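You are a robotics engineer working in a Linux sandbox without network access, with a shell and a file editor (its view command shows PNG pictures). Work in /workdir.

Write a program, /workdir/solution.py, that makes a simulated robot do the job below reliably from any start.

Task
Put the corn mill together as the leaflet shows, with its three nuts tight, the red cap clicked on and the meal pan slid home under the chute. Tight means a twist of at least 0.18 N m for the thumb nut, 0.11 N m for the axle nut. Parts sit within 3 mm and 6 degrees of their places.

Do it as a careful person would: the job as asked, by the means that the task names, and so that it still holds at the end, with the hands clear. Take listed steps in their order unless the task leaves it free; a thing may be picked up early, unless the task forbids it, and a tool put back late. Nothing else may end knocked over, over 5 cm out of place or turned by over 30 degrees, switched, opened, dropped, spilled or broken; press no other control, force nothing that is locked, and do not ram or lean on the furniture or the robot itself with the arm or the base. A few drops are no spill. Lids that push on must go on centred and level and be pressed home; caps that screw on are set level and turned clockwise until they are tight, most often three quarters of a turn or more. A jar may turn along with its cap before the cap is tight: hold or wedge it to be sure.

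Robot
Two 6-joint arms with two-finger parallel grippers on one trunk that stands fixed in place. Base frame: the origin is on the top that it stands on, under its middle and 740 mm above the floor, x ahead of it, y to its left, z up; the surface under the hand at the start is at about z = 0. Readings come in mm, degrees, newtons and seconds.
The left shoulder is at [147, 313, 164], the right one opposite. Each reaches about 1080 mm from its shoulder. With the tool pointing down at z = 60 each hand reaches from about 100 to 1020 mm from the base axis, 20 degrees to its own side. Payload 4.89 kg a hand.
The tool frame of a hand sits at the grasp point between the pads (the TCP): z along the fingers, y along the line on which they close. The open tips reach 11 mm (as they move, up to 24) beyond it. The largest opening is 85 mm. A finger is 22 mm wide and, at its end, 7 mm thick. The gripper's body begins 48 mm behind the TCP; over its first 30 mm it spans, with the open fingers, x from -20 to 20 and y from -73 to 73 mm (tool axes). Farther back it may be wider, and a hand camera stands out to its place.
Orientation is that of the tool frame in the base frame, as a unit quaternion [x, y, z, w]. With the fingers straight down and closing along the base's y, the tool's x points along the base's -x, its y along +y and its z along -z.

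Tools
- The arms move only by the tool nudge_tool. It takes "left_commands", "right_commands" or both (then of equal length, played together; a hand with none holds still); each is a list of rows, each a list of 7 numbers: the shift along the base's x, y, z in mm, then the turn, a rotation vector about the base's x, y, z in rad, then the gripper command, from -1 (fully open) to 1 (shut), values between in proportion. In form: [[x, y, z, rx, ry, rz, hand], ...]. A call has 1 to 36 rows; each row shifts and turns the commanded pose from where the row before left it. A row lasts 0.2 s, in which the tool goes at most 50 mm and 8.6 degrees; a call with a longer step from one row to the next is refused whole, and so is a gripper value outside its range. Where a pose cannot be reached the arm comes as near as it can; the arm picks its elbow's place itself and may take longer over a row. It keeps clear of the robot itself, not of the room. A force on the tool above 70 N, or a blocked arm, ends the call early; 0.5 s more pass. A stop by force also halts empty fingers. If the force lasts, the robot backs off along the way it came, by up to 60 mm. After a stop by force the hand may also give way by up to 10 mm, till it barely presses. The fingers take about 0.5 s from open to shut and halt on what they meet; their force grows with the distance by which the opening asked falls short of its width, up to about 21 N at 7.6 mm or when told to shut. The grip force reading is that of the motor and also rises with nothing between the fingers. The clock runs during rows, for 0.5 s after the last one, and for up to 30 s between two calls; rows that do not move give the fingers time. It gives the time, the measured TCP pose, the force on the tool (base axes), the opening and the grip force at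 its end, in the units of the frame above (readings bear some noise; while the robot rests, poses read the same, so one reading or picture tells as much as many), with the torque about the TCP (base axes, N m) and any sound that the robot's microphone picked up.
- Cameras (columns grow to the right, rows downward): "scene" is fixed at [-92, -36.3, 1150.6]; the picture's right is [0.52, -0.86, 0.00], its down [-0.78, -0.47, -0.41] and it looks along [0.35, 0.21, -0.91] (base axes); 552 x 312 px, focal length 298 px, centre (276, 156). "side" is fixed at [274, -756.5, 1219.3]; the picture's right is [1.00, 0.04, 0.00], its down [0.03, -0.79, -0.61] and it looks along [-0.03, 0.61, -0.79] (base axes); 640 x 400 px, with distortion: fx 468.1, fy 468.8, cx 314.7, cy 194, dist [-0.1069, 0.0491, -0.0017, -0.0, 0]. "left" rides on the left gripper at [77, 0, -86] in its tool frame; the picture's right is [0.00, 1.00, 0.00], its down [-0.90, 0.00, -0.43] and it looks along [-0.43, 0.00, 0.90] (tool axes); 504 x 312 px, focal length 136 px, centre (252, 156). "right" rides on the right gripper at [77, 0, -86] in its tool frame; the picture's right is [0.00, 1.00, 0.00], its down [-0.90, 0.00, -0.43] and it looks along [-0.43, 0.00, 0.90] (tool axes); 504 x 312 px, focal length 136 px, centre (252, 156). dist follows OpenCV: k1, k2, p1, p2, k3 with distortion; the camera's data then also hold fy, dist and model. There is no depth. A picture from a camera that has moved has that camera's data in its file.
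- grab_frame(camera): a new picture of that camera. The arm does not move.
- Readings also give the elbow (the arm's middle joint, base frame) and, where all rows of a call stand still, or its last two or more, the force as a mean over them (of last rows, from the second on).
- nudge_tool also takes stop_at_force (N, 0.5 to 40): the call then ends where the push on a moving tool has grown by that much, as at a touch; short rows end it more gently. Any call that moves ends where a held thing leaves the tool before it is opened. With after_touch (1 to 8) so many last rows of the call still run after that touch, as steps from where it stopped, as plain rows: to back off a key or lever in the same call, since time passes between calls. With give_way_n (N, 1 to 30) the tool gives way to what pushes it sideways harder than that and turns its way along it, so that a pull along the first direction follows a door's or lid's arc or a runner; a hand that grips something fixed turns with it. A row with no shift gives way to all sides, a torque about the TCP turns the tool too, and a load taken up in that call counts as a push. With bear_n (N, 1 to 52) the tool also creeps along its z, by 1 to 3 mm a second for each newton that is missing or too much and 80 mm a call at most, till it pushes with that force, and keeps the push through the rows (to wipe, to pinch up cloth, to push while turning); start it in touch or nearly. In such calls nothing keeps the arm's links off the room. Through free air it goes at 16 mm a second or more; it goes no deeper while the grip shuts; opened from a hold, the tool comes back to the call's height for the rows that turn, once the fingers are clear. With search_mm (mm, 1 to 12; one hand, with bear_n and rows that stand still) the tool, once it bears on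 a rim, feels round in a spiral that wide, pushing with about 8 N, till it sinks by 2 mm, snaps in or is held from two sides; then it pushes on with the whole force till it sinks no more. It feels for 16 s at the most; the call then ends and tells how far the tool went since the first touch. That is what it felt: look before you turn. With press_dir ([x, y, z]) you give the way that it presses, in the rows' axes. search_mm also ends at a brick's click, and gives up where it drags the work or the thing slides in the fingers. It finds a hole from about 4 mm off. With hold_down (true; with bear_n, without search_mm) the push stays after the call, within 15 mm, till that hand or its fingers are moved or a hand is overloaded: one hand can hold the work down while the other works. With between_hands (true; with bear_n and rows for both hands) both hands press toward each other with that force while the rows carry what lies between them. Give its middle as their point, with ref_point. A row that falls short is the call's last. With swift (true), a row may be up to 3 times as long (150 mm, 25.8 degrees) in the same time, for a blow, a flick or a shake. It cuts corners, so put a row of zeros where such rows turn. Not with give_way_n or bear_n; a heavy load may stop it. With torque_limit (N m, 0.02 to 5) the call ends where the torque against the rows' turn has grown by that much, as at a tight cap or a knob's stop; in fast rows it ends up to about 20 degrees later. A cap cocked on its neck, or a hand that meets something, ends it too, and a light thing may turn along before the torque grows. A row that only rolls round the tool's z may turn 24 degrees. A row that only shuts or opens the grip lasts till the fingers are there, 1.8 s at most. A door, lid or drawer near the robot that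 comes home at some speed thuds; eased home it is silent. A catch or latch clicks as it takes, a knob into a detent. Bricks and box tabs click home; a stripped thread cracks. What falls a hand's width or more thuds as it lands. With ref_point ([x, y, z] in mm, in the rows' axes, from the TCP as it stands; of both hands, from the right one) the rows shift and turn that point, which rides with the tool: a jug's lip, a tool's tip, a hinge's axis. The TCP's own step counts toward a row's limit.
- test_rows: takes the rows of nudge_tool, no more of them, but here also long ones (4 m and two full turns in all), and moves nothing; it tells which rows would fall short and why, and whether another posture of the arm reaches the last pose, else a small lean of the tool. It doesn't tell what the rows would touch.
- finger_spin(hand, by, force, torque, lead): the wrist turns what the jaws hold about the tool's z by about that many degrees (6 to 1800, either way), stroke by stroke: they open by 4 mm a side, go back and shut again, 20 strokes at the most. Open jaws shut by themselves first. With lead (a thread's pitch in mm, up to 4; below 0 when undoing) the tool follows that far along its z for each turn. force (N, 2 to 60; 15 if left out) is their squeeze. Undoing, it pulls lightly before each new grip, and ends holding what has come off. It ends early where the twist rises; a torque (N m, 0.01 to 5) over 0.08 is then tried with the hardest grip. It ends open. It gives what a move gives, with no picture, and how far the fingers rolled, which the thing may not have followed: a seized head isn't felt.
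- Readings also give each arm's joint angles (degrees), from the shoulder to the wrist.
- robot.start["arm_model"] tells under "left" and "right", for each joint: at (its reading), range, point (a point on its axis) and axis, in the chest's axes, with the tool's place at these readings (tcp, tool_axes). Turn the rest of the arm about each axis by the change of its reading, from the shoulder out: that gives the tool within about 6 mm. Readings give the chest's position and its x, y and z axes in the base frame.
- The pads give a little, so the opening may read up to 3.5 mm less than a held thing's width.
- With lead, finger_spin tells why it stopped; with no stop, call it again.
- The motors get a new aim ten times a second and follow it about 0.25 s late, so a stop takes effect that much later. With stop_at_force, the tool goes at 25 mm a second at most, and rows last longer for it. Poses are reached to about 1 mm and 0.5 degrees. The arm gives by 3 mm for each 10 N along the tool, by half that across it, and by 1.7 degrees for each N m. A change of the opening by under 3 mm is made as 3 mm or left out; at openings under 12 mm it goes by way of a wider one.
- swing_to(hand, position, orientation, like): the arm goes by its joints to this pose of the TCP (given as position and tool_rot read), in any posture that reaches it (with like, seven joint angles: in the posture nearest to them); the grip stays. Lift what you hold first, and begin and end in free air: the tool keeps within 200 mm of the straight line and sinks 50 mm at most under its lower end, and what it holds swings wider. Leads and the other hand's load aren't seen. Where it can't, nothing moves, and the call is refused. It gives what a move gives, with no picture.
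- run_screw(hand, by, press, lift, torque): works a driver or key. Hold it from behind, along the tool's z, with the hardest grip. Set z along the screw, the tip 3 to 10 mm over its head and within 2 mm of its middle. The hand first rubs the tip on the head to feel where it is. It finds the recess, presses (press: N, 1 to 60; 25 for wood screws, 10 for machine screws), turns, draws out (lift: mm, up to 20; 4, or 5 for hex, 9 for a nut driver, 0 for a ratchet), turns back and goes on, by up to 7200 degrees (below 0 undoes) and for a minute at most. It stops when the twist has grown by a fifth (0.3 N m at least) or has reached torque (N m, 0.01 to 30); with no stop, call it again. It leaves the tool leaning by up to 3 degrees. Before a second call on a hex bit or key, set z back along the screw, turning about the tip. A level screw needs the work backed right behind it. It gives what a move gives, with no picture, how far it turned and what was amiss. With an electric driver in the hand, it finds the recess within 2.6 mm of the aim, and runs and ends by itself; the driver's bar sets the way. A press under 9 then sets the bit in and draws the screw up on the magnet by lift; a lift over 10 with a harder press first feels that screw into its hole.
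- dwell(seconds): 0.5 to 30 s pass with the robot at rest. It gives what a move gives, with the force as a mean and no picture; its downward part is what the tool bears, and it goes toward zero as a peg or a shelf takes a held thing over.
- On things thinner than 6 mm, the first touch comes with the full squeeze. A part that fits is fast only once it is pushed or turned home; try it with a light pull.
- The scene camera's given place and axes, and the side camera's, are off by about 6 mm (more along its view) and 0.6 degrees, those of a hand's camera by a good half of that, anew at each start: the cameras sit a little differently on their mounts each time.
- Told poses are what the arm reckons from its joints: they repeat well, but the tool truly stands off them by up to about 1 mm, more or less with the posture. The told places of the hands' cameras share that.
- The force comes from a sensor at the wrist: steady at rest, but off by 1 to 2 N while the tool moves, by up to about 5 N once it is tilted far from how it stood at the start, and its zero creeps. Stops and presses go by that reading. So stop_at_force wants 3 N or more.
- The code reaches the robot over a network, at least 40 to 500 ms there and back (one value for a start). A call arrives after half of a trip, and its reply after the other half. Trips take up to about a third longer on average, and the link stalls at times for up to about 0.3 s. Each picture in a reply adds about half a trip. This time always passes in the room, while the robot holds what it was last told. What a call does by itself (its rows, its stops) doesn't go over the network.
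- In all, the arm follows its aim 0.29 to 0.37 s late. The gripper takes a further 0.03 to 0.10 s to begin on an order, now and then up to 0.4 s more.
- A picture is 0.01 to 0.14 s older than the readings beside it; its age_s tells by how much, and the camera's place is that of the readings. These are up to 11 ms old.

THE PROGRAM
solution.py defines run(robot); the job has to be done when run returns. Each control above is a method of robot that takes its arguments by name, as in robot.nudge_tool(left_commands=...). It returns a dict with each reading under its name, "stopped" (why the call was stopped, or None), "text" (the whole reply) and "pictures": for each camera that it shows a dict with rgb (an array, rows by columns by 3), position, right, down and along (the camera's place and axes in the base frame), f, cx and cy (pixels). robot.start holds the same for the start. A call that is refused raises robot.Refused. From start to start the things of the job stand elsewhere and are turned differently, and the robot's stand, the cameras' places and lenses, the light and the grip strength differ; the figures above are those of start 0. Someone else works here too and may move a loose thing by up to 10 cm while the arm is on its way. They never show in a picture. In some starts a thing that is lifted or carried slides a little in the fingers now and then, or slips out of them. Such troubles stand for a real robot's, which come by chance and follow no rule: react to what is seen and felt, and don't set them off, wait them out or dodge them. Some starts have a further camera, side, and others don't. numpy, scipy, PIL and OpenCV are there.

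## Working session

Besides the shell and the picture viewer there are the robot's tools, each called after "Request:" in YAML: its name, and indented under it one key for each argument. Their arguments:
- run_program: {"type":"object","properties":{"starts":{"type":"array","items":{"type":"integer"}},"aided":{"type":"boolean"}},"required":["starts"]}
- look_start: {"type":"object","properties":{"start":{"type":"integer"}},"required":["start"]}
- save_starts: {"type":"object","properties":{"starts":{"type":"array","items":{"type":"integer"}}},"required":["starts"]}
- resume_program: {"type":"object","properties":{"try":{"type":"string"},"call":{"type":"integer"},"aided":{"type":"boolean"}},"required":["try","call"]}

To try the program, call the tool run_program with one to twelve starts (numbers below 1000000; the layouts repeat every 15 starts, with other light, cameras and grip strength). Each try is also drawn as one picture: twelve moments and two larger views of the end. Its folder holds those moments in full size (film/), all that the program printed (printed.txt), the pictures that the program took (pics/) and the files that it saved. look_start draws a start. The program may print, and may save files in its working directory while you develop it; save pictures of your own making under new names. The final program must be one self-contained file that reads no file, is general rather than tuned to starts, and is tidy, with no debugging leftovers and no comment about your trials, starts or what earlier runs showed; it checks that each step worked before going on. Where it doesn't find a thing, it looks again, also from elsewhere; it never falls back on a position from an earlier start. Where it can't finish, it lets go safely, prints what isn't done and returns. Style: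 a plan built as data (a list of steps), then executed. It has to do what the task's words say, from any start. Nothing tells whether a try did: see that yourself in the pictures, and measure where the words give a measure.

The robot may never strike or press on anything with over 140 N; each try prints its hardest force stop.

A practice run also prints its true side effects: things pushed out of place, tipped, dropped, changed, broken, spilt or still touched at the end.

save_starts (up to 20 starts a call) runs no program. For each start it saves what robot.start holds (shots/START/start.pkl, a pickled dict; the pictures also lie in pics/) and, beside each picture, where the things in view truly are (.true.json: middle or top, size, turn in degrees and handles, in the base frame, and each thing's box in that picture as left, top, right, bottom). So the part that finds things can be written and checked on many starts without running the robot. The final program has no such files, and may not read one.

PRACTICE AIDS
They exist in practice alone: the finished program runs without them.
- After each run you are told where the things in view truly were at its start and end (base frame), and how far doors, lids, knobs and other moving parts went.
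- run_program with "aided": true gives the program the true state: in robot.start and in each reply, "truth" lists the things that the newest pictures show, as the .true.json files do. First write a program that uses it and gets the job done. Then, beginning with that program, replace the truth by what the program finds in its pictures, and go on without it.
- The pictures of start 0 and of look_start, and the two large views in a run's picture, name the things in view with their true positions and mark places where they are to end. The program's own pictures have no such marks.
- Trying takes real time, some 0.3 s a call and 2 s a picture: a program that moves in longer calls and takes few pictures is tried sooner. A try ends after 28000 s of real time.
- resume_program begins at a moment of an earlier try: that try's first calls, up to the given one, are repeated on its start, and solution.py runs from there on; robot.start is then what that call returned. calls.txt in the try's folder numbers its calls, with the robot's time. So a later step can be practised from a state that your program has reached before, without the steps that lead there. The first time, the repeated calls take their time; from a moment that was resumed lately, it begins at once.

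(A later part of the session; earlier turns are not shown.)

View /workdir/v/a.png

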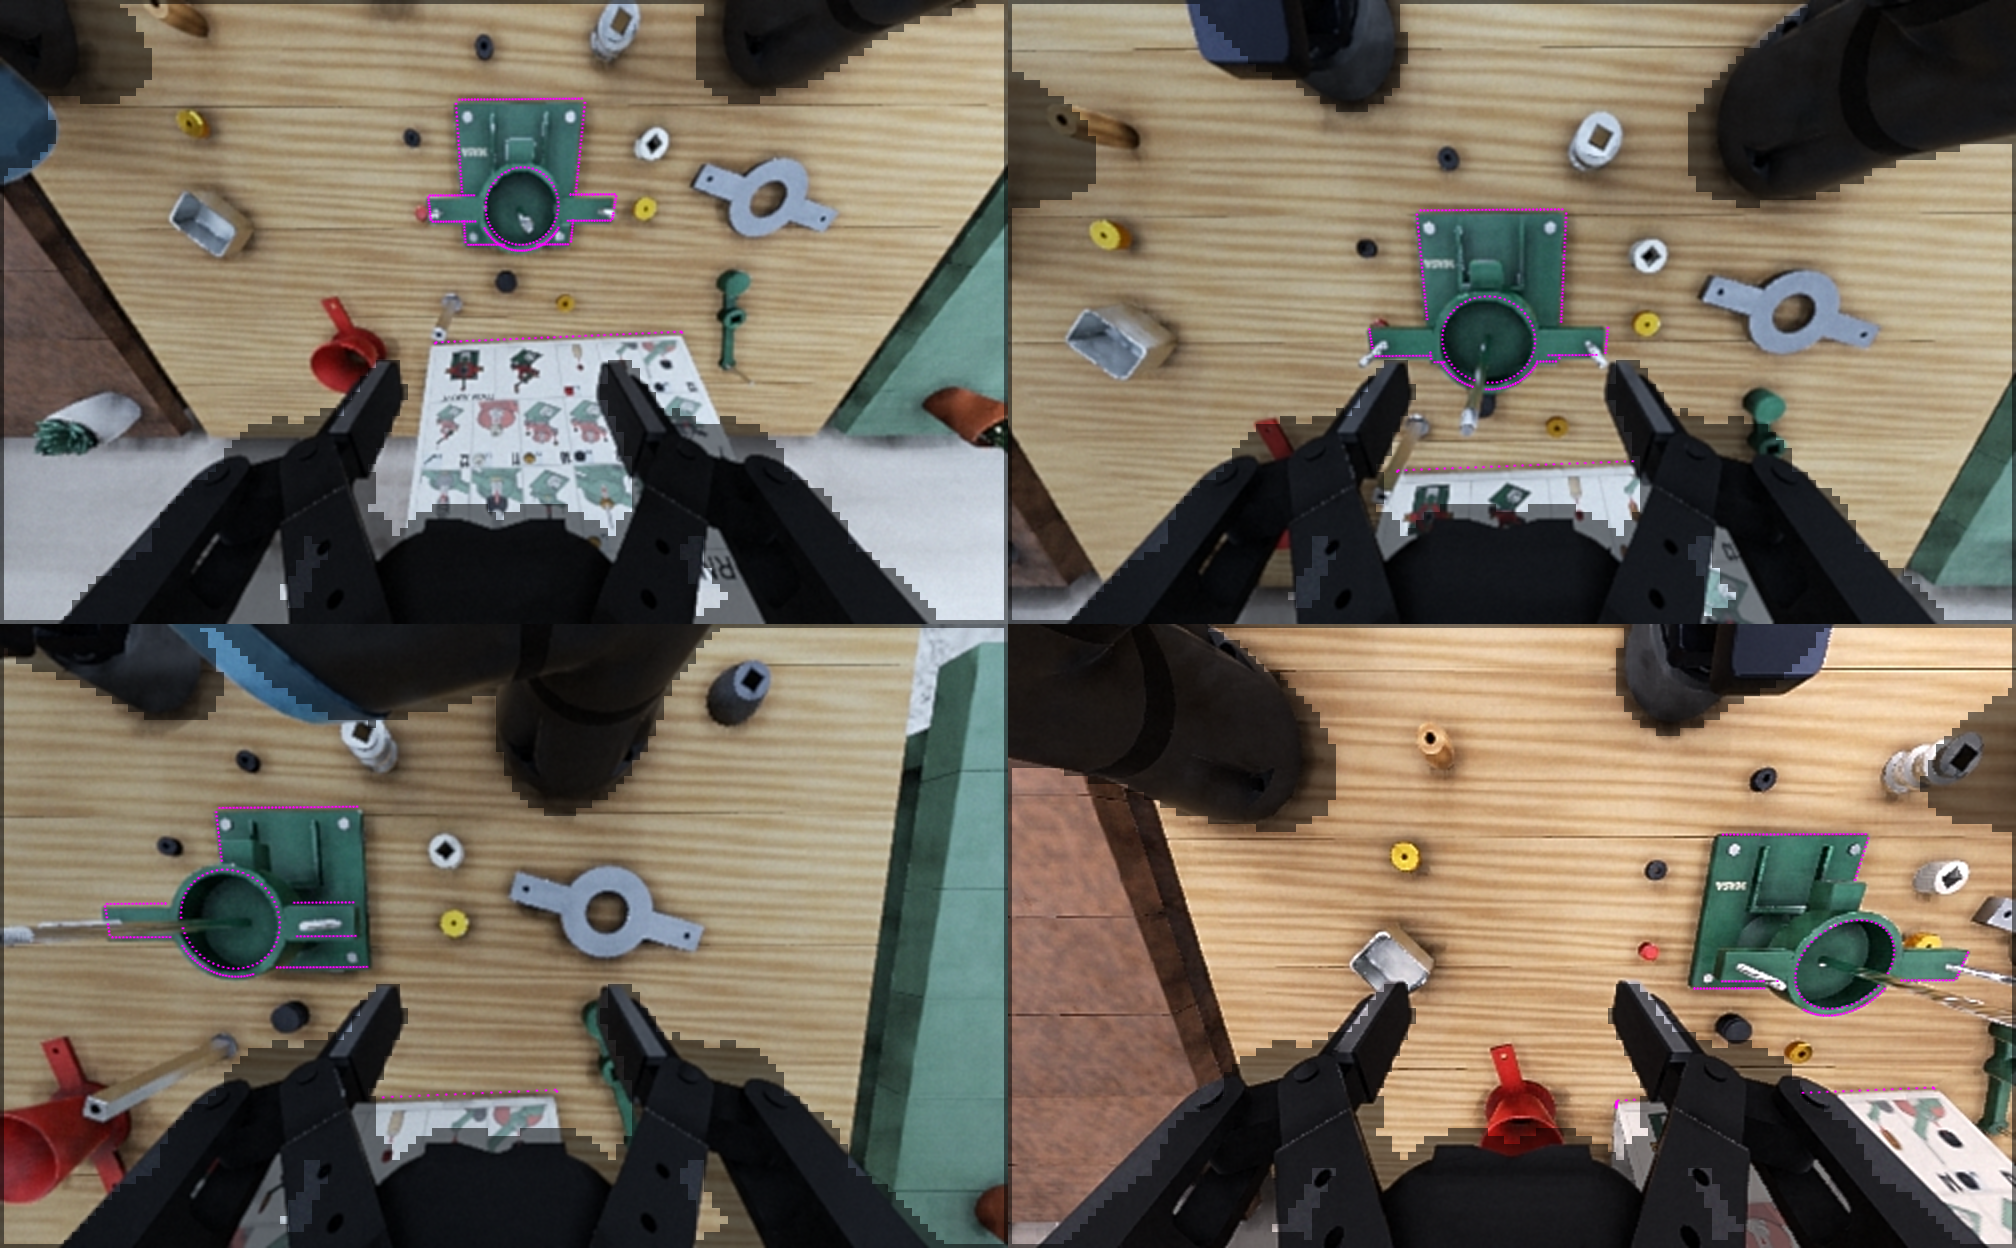

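```bash
cd /workdir; ls; wc -l src/*.py dev/*.py; cat src/10_geometry.py src/20_parts.py
```

```text
ba0.py
build.py
dev
devlib.py
efit.py
kin.py
lay.py
millfit.pkl
millfit.py
partfit.py
pics
runs
selfan.py
selffit.py
shots
solution.py
src
start0
t1.py
t_kin.py
tools.py
v
vt.py
  125 src/10_geometry.py
  118 src/20_parts.py
  226 src/30_arm.py
  214 src/35_vision.py
   74 src/40_robot.py
   16 dev/x1.py
   80 dev/x_base.py
  853 total
"""Puts the corn mill together in the order of its leaflet.

The hand cameras are calibrated on the mill's fixed body. Every part is then looked for,
measured from close by, gripped, measured again in the fingers and fitted by feel, and each
step is checked before the next begins. Lengths are in mm, angles in degrees, poses are
4 x 4 matrices in the robot's base frame.
"""
import itertools
from dataclasses import dataclass, field, replace

import cv2
import numpy as np
from scipy.spatial.transform import Rotation


class Setback(Exception):
    """A step went wrong in a way that another attempt may put right."""


class Stuck(Exception):
    """The job cannot go on."""


# ---------------------------------------------------------------- geometry

UP = np.array([0.0, 0.0, 1.0])


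def pose(at=(0, 0, 0), yaw=0.0, pitch=0.0):
    """The frame at a point, turned about z and then about its own y."""
    (cy, cp), (sy, sp) = np.cos(np.radians([yaw, pitch])), np.sin(np.radians([yaw, pitch]))
    return np.array([[cy * cp, -sy, cy * sp, at[0]], [sy * cp, cy, sy * sp, at[1]],
                     [-sp, 0, cp, at[2]], [0, 0, 0, 1.0]])


def small_pose(six):
    """The frame given by a shift and a rotation vector in degrees."""
    frame = pose(six[:3])
    frame[:3, :3] = cv2.Rodrigues(np.radians(np.array(six[3:6], float)))[0]
    return frame


def inverse(frame):
    return np.linalg.inv(frame)


def carry(frame, points):
    return np.asarray(points, float) @ frame[:3, :3].T + frame[:3, 3]


def shifted(frame, by):
    return pose(by) @ frame


def raised(frame, by):
    return shifted(frame, (0, 0, by))


def yaw_of(frame):
    return np.degrees(np.arctan2(-frame[0, 1], frame[1, 1]))


def lean_of(frame):
    """The angle between the frame's z and straight up."""
    return np.degrees(np.arccos(np.clip(frame[2, 2], -1, 1)))


def wrap(angle, period=360.0):
    return (angle + period / 2) % period - period / 2


def length(vectors):
    return np.sqrt((np.asarray(vectors) ** 2).sum(-1))


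def unit(vectors):
    return vectors / np.maximum(length(vectors), 1e-9)[..., None]


def gap(a, b):
    """The level distance between two frames."""
    return float(length(a[:2, 3] - b[:2, 3]))


def turn_between(a, b):
    """The rotation vector (rad, base axes) that takes frame a to frame b."""
    return Rotation.from_matrix(b[:3, :3] @ a[:3, :3].T).as_rotvec()


def line(a, b, step, turn=8.0):
    """Evenly spaced poses after a, up to and including b."""
    shift, spin = b[:3, 3] - a[:3, 3], turn_between(a, b)
    count = int(np.ceil(max(length(shift) / step, np.degrees(length(spin)) / turn, 1)))
    share = np.arange(1, count + 1)[:, None] / count
    frames = np.tile(np.eye(4), (count, 1, 1))
    frames[:, :3, :3] = Rotation.from_rotvec(share * spin).as_matrix() @ a[:3, :3]
    frames[:, :3, 3] = a[:3, 3] + share * shift
    return frames


def drum(radius, z0, z1, at=(0, 0), top=None):
    """An upright cylinder or cone, in the form that depth_off takes."""
    return (*at, 0, 0, radius, radius if top is None else top, z0, z1)


def block(x0, x1, y0, y1, z0, z1):
    """An upright box, in the form that depth_off takes."""
    return ((x0 + x1) / 2, (y0 + y1) / 2, abs(x1 - x0) / 2, abs(y1 - y0) / 2, 0, 0, z0, z1)


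def depth_off(solids, points):
    """The signed distance of points from the nearest of the solids."""
    x, y, half_x, half_y, r0, r1, z0, z1 = np.array(solids, float).T
    px, py, pz = (points[..., k, None] for k in range(3))
    dx, dy = abs(px - x) - half_x, abs(py - y) - half_y
    radius = r0 + (r1 - r0) * np.clip((pz - z0) / (z1 - z0), 0, 1)
    side = np.hypot(np.maximum(dx, 0), np.maximum(dy, 0)) + np.minimum(np.maximum(dx, dy), 0) - radius
    end = np.maximum(z0 - pz, pz - z1)
    return (np.hypot(np.maximum(side, 0), np.maximum(end, 0)) + np.minimum(np.maximum(side, end), 0)).min(-1)


def off_segment(points, a, b):
    along = b - a
    share = np.clip(((points - a) * along).sum(-1) / (along * along).sum(-1), 0, 1)
    return length(points - a - share[..., None] * along)


# ---------------------------------------------------------------- how things look

# Weights on red, green and blue (with the wood at 1, 1, 1) under which a colour stands out by about 1.
TINTS = np.array([[-2.2, 3.05, -0.85], [1.85, -2.6, 0.75], [0, 1.8, -1.8], [0, -2.4, 2.4],
                  [-0.65, -0.65, -0.65], [0.65, 0.65, 0.65]], np.float32)
GREEN, RED, YELLOW, PALE, DARK, LIGHT = range(6)
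FAR_SIDE, ALL_ROUND, NEAR_SIDE = -1, 0, 1


def edge_rows(points, normals, z, tint, shows):
    """Level edge points as rows (x, y, z, normal x, normal y, tint, side on which the edge shows)."""
    ones = np.ones((len(points), 1))
    return np.hstack([points, z * ones, normals * ones, tint * ones, shows * ones])


def circle(radius, z, tint, shows=FAR_SIDE, at=(0, 0), arc=(0, 360)):
    """A round edge; a negative radius makes it the rim of a hole."""
    count = int(np.clip(abs(radius) * np.radians(arc[1] - arc[0]) / 2.5, 16, 60))
    angles = np.radians(np.linspace(*arc, 2 * count + 1)[1::2])
    normals = np.stack([np.cos(angles), np.sin(angles)], -1)
    return edge_rows(at + abs(radius) * normals, np.sign(radius) * normals, z, tint, shows)


def sides(corners, z, tint, shows=FAR_SIDE, trim=2.0):
    """The straight edges between corners, with the face on their left."""
    rows = []
    for a, b in zip(np.array(corners, float), np.array(corners[1:], float)):
        along, count = unit(b - a), int(np.clip(length(b - a) / 3, 7, 40))
        rows.append(edge_rows(np.linspace(a + trim * along, b - trim * along, count), (along[1], -along[0]), z, tint, shows))
    return np.vstack(rows)


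def oblong(x0, x1, y0, y1):
    return [(x0, y0), (x1, y0), (x1, y1), (x0, y1), (x0, y0)]


def round_hole(radius, z, at=(0, 0)):
    return circle(-radius, z, LIGHT, ALL_ROUND, at)


def square_hole(z, half=8.2):
    return sides(oblong(-half, half, -half, half)[::-1], z, LIGHT, ALL_ROUND)


def ears(start, z, tint):
    return np.vstack([sides(way * np.array([(start, -14), (102, -14), (102, 14), (start, 14)]), z, tint) for way in (1, -1)])


# ---------------------------------------------------------------- the mill and its parts

@dataclass(eq=False)
class Kind:
    """A sort of thing. Its origin lies at its foot; it looks the same every period degrees, 0 if it is round."""
    name: str
    period: float
    solids: list
    edges: list
    count: int = 1

    def __post_init__(self):
        self.edges = np.vstack(self.edges)
        x, y, half_x, half_y, r0, r1, z0, z1 = np.array(self.solids, float).T
        self.height = z1.max()
        self.radius = (np.hypot(abs(x) + half_x, abs(y) + half_y) + np.maximum(r0, r1)).max()
        self.extent = np.hypot(self.radius, self.height)


@dataclass(eq=False)
class Thing:
    """Something seen: how well it matched, and how far it may lie from where it was seen."""
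    kind: Kind
    pose: np.ndarray
    match: float = 1.0
    doubt: float = 1.0


STUD_SPAN = 88.0
MILL = Kind("mill", 360,
            [block(-112, 55, -75, 75, 0, 10), drum(46.5, 50, 81), drum(30, 10, 50), block(-14, 14, -102, 102, 64, 80),
             block(-69, -40, -14, 14, 50, 69), drum(4, 66, 186), drum(3, 80, 116, (0, STUD_SPAN)), drum(3, 80, 116, (0, -STUD_SPAN))],
            [sides(oblong(-111.5, 54.5, -74.5, 74.5), 10, GREEN, trim=4),
             *(sides(way * np.array([(13.5, 50), (13.5, 101.3), (-13.5, 101.3), (-13.5, 50)]), 80, GREEN) for way in (1, -1)),
             circle(46.5, 81, GREEN, arc=(-65, 65)), circle(-39.7, 81, LIGHT, ALL_ROUND)])
LEAFLET = Kind("leaflet", 360,
               [block(15 * step, 193 - 6 * step, -211, 211, 29.5 * step, 29.5 * (step + 1)) for step in range(9)],
               [sides([(14, 210), (0, 210), (0, -210), (14, -210)], 0, PALE, ALL_ROUND)])
PAN = Kind("meal pan", 180, [block(-33, 33, -28, 28, 0, 32)],
           [sides(oblong(-33, 33, -28, 28), 32, PALE, ALL_ROUND, trim=9)])
THRUST_RING = Kind("thrust ring", 0, [drum(14, 0, 8)],
                   [circle(13.8, 8, YELLOW), round_hole(4.3, 8), circle(13.8, 0, YELLOW, NEAR_SIDE)])
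SLEEVE = Kind("square drive sleeve", 90, [drum(15, 0, 3), block(-8, 8, -8, 8, 0, 100)],
              [sides(oblong(-8, 8, -8, 8), 100, PALE, ALL_ROUND), round_hole(4.3, 100), circle(14.8, 3, PALE)])
CONE = Kind("cone burr", 90, [drum(26, 0, 24, top=17)],
            [circle(25.5, 2, DARK, ALL_ROUND), square_hole(24)])
WORM = Kind("feed worm", 90, [drum(17.5, 0, 38)], [circle(17, 38, PALE), square_hole(38)])
BURR_RING = Kind("burr ring", 180, [drum(47, 0, 12), block(-102, 102, -14, 14, 0, 12)],
                 [circle(47, 12, PALE, arc=(22, 158)), circle(47, 12, PALE, arc=(202, 338)), ears(48, 12, PALE),
                  circle(-22.5, 12, PALE, ALL_ROUND), *(round_hole(3.7, 12, (way * STUD_SPAN, 0)) for way in (1, -1))])
HOPPER = Kind("corn hopper", 180, [drum(30, 0, 55, top=50), block(-102, 102, -14, 14, 0, 5)],
              [circle(50, 55, RED), ears(55, 5, RED)])
SPACER = Kind("stud spacer", 0, [drum(10, 0, 8)],
              [circle(9.8, 8, DARK), round_hole(3.7, 8), circle(9.8, 0, DARK, NEAR_SIDE)], count=2)
THUMB_NUT = Kind("thumb nut", 0, [drum(14, 0, 15)],
                 [circle(13.4, 15, YELLOW), round_hole(3, 15), circle(13.4, 0, YELLOW, NEAR_SIDE)], count=2)
COLLAR = Kind("spacing collar", 90, [drum(16, 0, 16)], [circle(16, 16, PALE), square_hole(16)])
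PIN_SPAN = 100.0
CRANK = Kind("mill crank", 360,
             [drum(17, 0, 20), drum(19, 0, 22, (-60, 0)), block(-60, 100, -8, 8, 0, 9), drum(12.5, 0, 9, (PIN_SPAN, 0)),
              drum(4.5, 9, 58.5, (PIN_SPAN, 0))],
             [circle(16.7, 20, GREEN, arc=(35, 145)), circle(16.7, 20, GREEN, arc=(215, 325)), square_hole(20),
              circle(18.5, 22, GREEN, at=(-60, 0), arc=(35, 325)), circle(12.5, 9, GREEN, at=(PIN_SPAN, 0), arc=(-130, 130)),
              sides([(22, -8), (88, -8)], 9, GREEN), sides([(88, 8), (22, 8)], 9, GREEN)])
AXLE_NUT = Kind("axle nut", 0, [drum(17, 0, 20)], [circle(16.4, 15, DARK), circle(16.8, 0, DARK, NEAR_SIDE)])
GRIP = Kind("crank grip", 0, [drum(13.5, 0, 40)], [round_hole(4.4, 40)])
CAP = Kind("grip cap", 0, [drum(9, 0, 14)], [circle(9, 11, RED), circle(9, 0, RED, NEAR_SIDE)])
PARTS = [HOPPER, BURR_RING, CRANK, PAN, CONE, WORM, COLLAR, SLEEVE, AXLE_NUT, THUMB_NUT, THRUST_RING, SPACER, CAP, GRIP]
```

```bash
cd /workdir; cat src/30_arm.py src/40_robot.py
```

```text
# ---------------------------------------------------------------- the robot's shape

SIDES = {"left": 1, "right": -1}
JOINT_LOW = np.array([-165, -90, 8, -60, 12, -170])
JOINT_HIGH = np.array([165, 105, 160, 268, 165, 170])
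UPPER_ARM, FOREARM, ARM_OFFSET, WRIST_LINK, TOOL_LENGTH = 425, 392, 134, 100, 242
FULL_OPENING, PAD_HALF_WIDTH = 85.0, 11.0
CAMERA_AT = np.array([77.0, 0, -86])
STAND = [drum(55, 0, 45), block(-115, 55, -22, 22, 45, 105)]
POLE = np.array([-15.0, 0, 100]), np.array([-220.0, 0, 800])
BODY_MARGIN = 28.0


def tip_reach(opening):
    """How far the finger tips lie beyond the TCP."""
    return np.sqrt(57.5 ** 2 - (opening / 2 - 5.5) ** 2) - 33


def hand_balls(opening):
    """The gripper as balls (x, y, z, radius) in the tool frame; the pads come first."""
    tip, half = tip_reach(opening), opening / 2
    signs = list(itertools.product((1, -1), repeat=2))
    balls = [(5 * i, j * (half + 6.3), tip - z, 6.3) for i, j in signs for z in (6.3, 15, 24, 33)]
    links = (((half + 21, tip - 48), (55 + 0.06 * opening, -62 - 0.22 * opening), 10, 9.5),
             ((half + 8, tip - 44), (14, -78), 11, 8))
    for start, end, x, radius in links:
        balls += [(i * x, j * y, z, radius) for i, j in signs for y, z in np.linspace(start, end, 4)]
    balls += [(0, y, z, 19) for y, z in ((-10, -65), (10, -65), (-22, -82), (22, -82), (-45, -82), (45, -82))]
    balls += [(24 * np.cos(a), 24 * np.sin(a), -105, 15) for a in np.arange(8) * np.pi / 4]
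    balls += [(-40, j * 8, -96 + i * 8, 14) for i, j in signs]
    balls += [(82 + i * 9, j * 9, -95 - i * 4, 15) for i, j in signs]
    return np.array(balls + [(52, 0, -110, 10), (0, 0, -135, 39)], float)


PAD_BALLS = 16


def skeleton(side, joints):
    """The points and axes of an arm for rows of joint angles, and its tool poses."""
    j1, j2, j3, j4, j5, j6 = np.radians(np.atleast_2d(joints)).T[..., None]
    sign, zero = SIDES[side], np.zeros_like(j1)
    ahead = np.hstack([np.cos(j1), -sign * np.sin(j1), zero])
    inward = np.hstack([-np.sin(j1), -sign * np.cos(j1), zero])

    def leaning(angle):
        return np.sin(angle) * ahead + np.cos(angle) * UP

    base = np.array([60.0, 420 * sign, 164]) + zero
    elbow = base + 7 * inward + UPPER_ARM * leaning(j2)
    wrist1 = elbow + FOREARM * leaning(j2 + j3)
    wrist2 = wrist1 + (ARM_OFFSET - 7) * inward
    link = leaning(j2 + j3 - j4 + np.pi / 2)
    wrist3 = wrist2 + WRIST_LINK * link
    z = np.cos(j5) * inward + np.sin(j5) * leaning(j2 + j3 - j4 + np.pi)
    x = -np.cos(j6) * link + sign * np.sin(j6) * np.cross(z, link)
    tool = np.tile(np.eye(4), (len(z), 1, 1))
    tool[:, :3] = np.stack([x, np.cross(z, x), z, wrist3 + TOOL_LENGTH * z], -1)
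    return dict(base=base, inward=inward, upper=leaning(j2), elbow=elbow, wrist1=wrist1,
                wrist2=wrist2, wrist3=wrist3, link=link, z=z, tool=tool)


def joints_for(side, tools):
    """The elbow-up joint angles for tool poses; NaN where there are none in range."""
    tools = np.asarray(tools).reshape(-1, 4, 4)
    sign, x, z = SIDES[side], tools[:, :3, 0], tools[:, :3, 2]
    wrist = tools[:, :3, 3] - TOOL_LENGTH * z - [60, 420 * sign, 164]
    with np.errstate(invalid="ignore"):
        heading = np.arctan2(wrist[:, 1], wrist[:, 0]) + sign * np.arcsin(ARM_OFFSET / length(wrist[:, :2]))
        ahead = np.stack([np.cos(heading), np.sin(heading), 0 * heading], -1)
        inward = sign * np.cross(ahead, UP)
        link = unit(sign * np.cross(inward, z))
        wrist = wrist - WRIST_LINK * link
        out, up = (wrist * ahead).sum(1), wrist[:, 2]
        j3 = np.arccos((out ** 2 + up ** 2 - UPPER_ARM ** 2 - FOREARM ** 2) / (2 * UPPER_ARM * FOREARM))
        j2 = np.arctan2(out, up) - np.arctan2(FOREARM * np.sin(j3), UPPER_ARM + FOREARM * np.cos(j3))
        j4 = j2 + j3 + np.pi / 2 - np.arctan2((link * ahead).sum(1), link[:, 2])
        j5 = np.arccos((z * inward).sum(1))
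        j6 = np.arctan2(sign * (np.cross(z, link) * x).sum(1), -(link * x).sum(1))
        joints = np.degrees(np.stack([-sign * heading, j2, j3, j4, j5, j6], -1))
        joints[~((joints > JOINT_LOW) & (joints < JOINT_HIGH)).all(1)] = np.nan
    return joints


def limbs(bones):
    """An arm's links as capsules (start, end, radius): those at its shoulder, then the outer ones."""
    base, inward, elbow = bones["base"], bones["inward"], bones["elbow"]
    shoulder, w1, w2, w3 = base + 138 * inward, bones["wrist1"], bones["wrist2"], bones["wrist3"]
    inner = [(base - 164 * UP, base + 10 * UP, 60), (base - 190 * UP, base - 150 * UP, 76),
             (base, base + 150 * inward, 60), (shoulder, shoulder + 60 * bones["upper"], 58),
             (shoulder, shoulder + UPPER_ARM * bones["upper"], 50)]
    outer = [(elbow + 15 * inward, elbow + 140 * inward, 57), (elbow, w1, 40), (w1 - 15 * inward, w2, 40),
             (w2 - 20 * bones["link"], w3, 40), (w3 - 20 * bones["z"], w3 + 97 * bones["z"], 40)]
    return inner, outer


def balls_along(capsules):
    """Capsules as rows of balls, one row for each posture."""
    rows = []
    for a, b, radius in capsules:
        count = int(length(b - a).max() / (0.8 * radius)) + 2
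        centres = np.linspace(a, b, count, axis=1)
        rows.append(np.concatenate([centres, np.full_like(centres[..., :1], radius)], -1))
    return np.concatenate(rows, 1)


def balls_at(tools, balls):
    """Balls given in the tool frame, for each tool pose."""
    centres = np.einsum("nij,kj->nki", tools[:, :3, :3], balls[:, :3]) + tools[:, None, :3, 3]
    return np.concatenate([centres, np.broadcast_to(balls[:, 3:], centres[..., :1].shape)], -1)


def whole_arm(side, joints):
    """One posture of an arm with its hand, as capsules."""
    bones = skeleton(side, joints)
    hand = [((0, -40, -60), (0, 40, -60), 40), ((0, -45, -10), (0, 45, -10), 30), ((-30, 0, -100), (80, 0, -95), 28)]
    hand = [(carry(bones["tool"][0], a), carry(bones["tool"][0], b), radius) for a, b, radius in hand]
    inner, outer = limbs(bones)
    return [(a[0], b[0], radius) for a, b, radius in inner + outer] + hand


# ---------------------------------------------------------------- keeping clear

ROOM = np.array([[-420, -860], [790, 860]])


@dataclass
class Space:
    """What one arm has to keep clear of: the table, the things on it and the robot itself."""
    side: str
    things: list
    other_joints: np.ndarray

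    def clearance(self, joints, opening, load=None, body_margin=BODY_MARGIN):
        """The room to spare for each posture, negative where it collides; load is balls in the tool frame."""
        spare = np.full(len(joints), -np.inf)
        valid = np.isfinite(joints).all(1)
        if not valid.any():
            return spare
        bones = skeleton(self.side, joints[valid])
        inner, outer = limbs(bones)
        own = hand_balls(opening) if load is None else np.vstack([hand_balls(opening), load])
        hand, wrist = balls_at(bones["tool"], own), balls_along(outer[2:])
        front = np.concatenate([hand, wrist], 1)
        balls = np.concatenate([front, balls_along(inner[2:] + outer[:2])], 1)
        centres, radii = balls[..., :3], balls[..., 3]
        body = [off_segment(front[..., :3], a[:, None], b[:, None]) - front[..., 3] - radius for a, b, radius in inner]
        body += [off_segment(hand[..., :3], a[:, None], b[:, None]) - hand[..., 3] - radius for a, b, radius in outer[:2]]
        body += [off_segment(centres, a, b) - radii - radius
                 for a, b, radius in whole_arm(SIDES_OTHER[self.side], self.other_joints) + [(*POLE, 25)]]
        body.append(depth_off(STAND, centres) - radii + body_margin / 2)
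        least = np.min([room.min(1) for room in body], 0) - body_margin
        least = np.where(least < 0, least, least + 10)
        walls = np.minimum(centres[..., :2] - ROOM[0], ROOM[1] - centres[..., :2]).min(-1) - radii
        least = np.minimum(least, np.minimum(walls.min(1), (centres[..., 2] - radii)[:, PAD_BALLS:].min(1) - 4))
        loose = np.where(np.arange(balls.shape[1]) < len(own), 0, 8) + radii
        for thing in self.things:
            local = carry(inverse(thing.pose), centres)
            near = length(local) < thing.kind.extent + radii + 60
            room = np.full(radii.shape, 50.0)
            room[near] = depth_off(thing.kind.solids, local[near]) - loose[near] - thing.doubt
            least = np.minimum(least, room.min(1))
        spare[valid] = least
        return spare

    def room_at(self, tools, opening, load=None):
        return self.clearance(joints_for(self.side, tools), opening, load)

    def sweep(self, start, goal):
        """Joint angles from start to goal, in steps that a row can make."""
        tools = skeleton(self.side, np.linspace(start, goal, 25))["tool"]
        shift = length(np.diff(tools[:, :3, 3], axis=0)).max() / 42
        turn = max(np.degrees(length(turn_between(a, b))) for a, b in zip(tools, tools[1:])) / 7.5
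        return np.linspace(start, goal, int(24 * max(shift, turn)) + 2)

    def route(self, start, goal, opening, load=None):
        """Tool poses of a free path between two postures, by way of others if need be; None if there is none."""
        ends = self.clearance(np.array([start, goal]), opening, load)
        if ends[1] < 0:
            return None
        floor = min(skeleton(self.side, [start, goal])["tool"][:, 2, 3].min(), TRAVEL_HEIGHT) - 5
        known = {}

        def leg(i, j):
            if (i, j) not in known:
                steps = self.sweep(stops[i], stops[j])
                fine = np.linspace(stops[i], stops[j], 2 * len(steps) - 1)
                tools = skeleton(self.side, fine)["tool"]
                away = length(tools[:, None, :3, 3] - end_points)
                wanted = np.minimum(ends - 1 + 0.15 * away, 20).min(1)
                free = tools[:, 2, 3].min() > floor and (self.clearance(fine, opening, load) > wanted).all()
                known[i, j] = steps[1:] if free else None
            return known[i, j]

        end_tools = skeleton(self.side, [start, goal])["tool"]
        end_points = end_tools[:, :3, 3]
        stops = [start, goal]
        for end, tool in zip((start, goal), end_tools):
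            for rise in (40, 100, 180):
                stops += [joints_for(self.side, raised(tool, rise))[0], joints_for(self.side, tool @ pose((0, 0, -rise)))[0]]
            for (out, z), share in itertools.product(((400, 200), (400, 330), (560, 330)), (0, 0.5)):
                stop = posture(self.side, 0, out, z)
                stop[[0, 5]] = (end + share * (start + goal - 2 * end))[[0, 5]]
                stops.append(stop)
        usable = 2 + np.flatnonzero(self.clearance(np.array(stops[2:]), opening, load) > 5)
        chains = [(0, *via, 1) for count in range(3) for via in itertools.permutations(usable, count)]
        chains.sort(key=lambda chain: sum(length((stops[i] - stops[j]) * JOINT_COST) + 5 for i, j in zip(chain, chain[1:])))
        for chain in chains:
            pairs = list(zip(chain, chain[1:]))
            if all(leg(*pair) is not None for pair in pairs[:1] + pairs[:0:-1]):
                return skeleton(self.side, np.vstack([leg(*pair) for pair in pairs]))["tool"]
        return None


SIDES_OTHER = {"left": "right", "right": "left"}
JOINT_COST = np.array([1, 1, 1, 0.5, 0.5, 0.3])
TRAVEL_HEIGHT = 150.0


def posture(side, heading, out, z):
    """The joint angles with the tool down, that far out along a heading (positive outward) and that high."""
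    sign = SIDES[side]
    joints = joints_for(side, pose((60 + out, (420 - ARM_OFFSET) * sign, z), 0, 180))[0]
    joints[0] = -heading
    return joints


# ---------------------------------------------------------------- driving an arm

ROWS_A_CALL = 36


class Arm:
    """One arm with its hand: what it reads and its basic moves."""

    def __init__(self, robot, side, readings):
        self.robot, self.side, self.readings = robot, side, readings
        self.opening, self.aim = self.width, self.pose

    @property
    def pose(self):
        frame = pose(self.readings[f"{self.side}_position"])
        frame[:3, :3] = Rotation.from_quat(self.readings[f"{self.side}_tool_rot"]).as_matrix()
        return frame

    @property
    def joints(self):
        return np.array(self.readings[f"{self.side}_joint angles"], float)[[0, 1, 3, 4, 5, 6]]

    @property
    def width(self):
        return self.readings[f"{self.side}_gripper_width"]

    @property
    def force(self):
        return np.array(self.readings[f"{self.side}_contact_force"], float)

    def call(self, control, **arguments):
        try:
            reply = getattr(self.robot, control)(**arguments)
        except self.robot.Refused as refusal:
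            raise Setback(f"{control} was refused: {refusal}") from refusal
        self.readings.update(reply)
        return reply

    def commands(self, start, poses):
        hand = float(np.clip(1 - 2 * self.opening / FULL_OPENING, -1, 1))
        rows = [[*(b[:3, 3] - a[:3, 3]), *turn_between(a, b), hand] for a, b in zip([start, *poses], poses)]
        return np.array(rows).tolist()

    def follow(self, poses, **options):
        """Runs through the poses, a row each, and returns why it stopped early, if it did."""
        rows, stopped = self.commands(self.aim, poses), None
        while rows and not stopped:
            stopped = self.call("nudge_tool", **{f"{self.side}_commands": rows[:ROWS_A_CALL]}, **options)["stopped"]
            rows = rows[ROWS_A_CALL:]
        self.aim = self.pose if stopped or {"bear_n", "give_way_n"} & set(options) else poses[-1]
        return stopped

    def move(self, goal, step=40.0, **options):
        return self.follow(line(self.aim, goal, step), **options)

    def stay(self, rows=1, **options):
        return self.follow([self.aim] * rows, **options)

    def open_to(self, opening):
        self.opening = opening
        return self.stay()

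    def align(self, goal, within=0.3):
        """Comes down on a pose from the same side each time, which takes up the play in the joints."""
        outward = unit((goal[:3, 3] - [60, 420 * SIDES[self.side], 0]) * [1, 1, 0])
        above = shifted(goal, 2 * np.cross(UP, outward) + 3 * UP)
        for _ in range(3):
            stopped = self.follow([*line(self.aim, above, 25), above, goal])
            self.aim = self.pose
            if stopped or gap(self.pose, goal) < within:
                break
        return stopped
```

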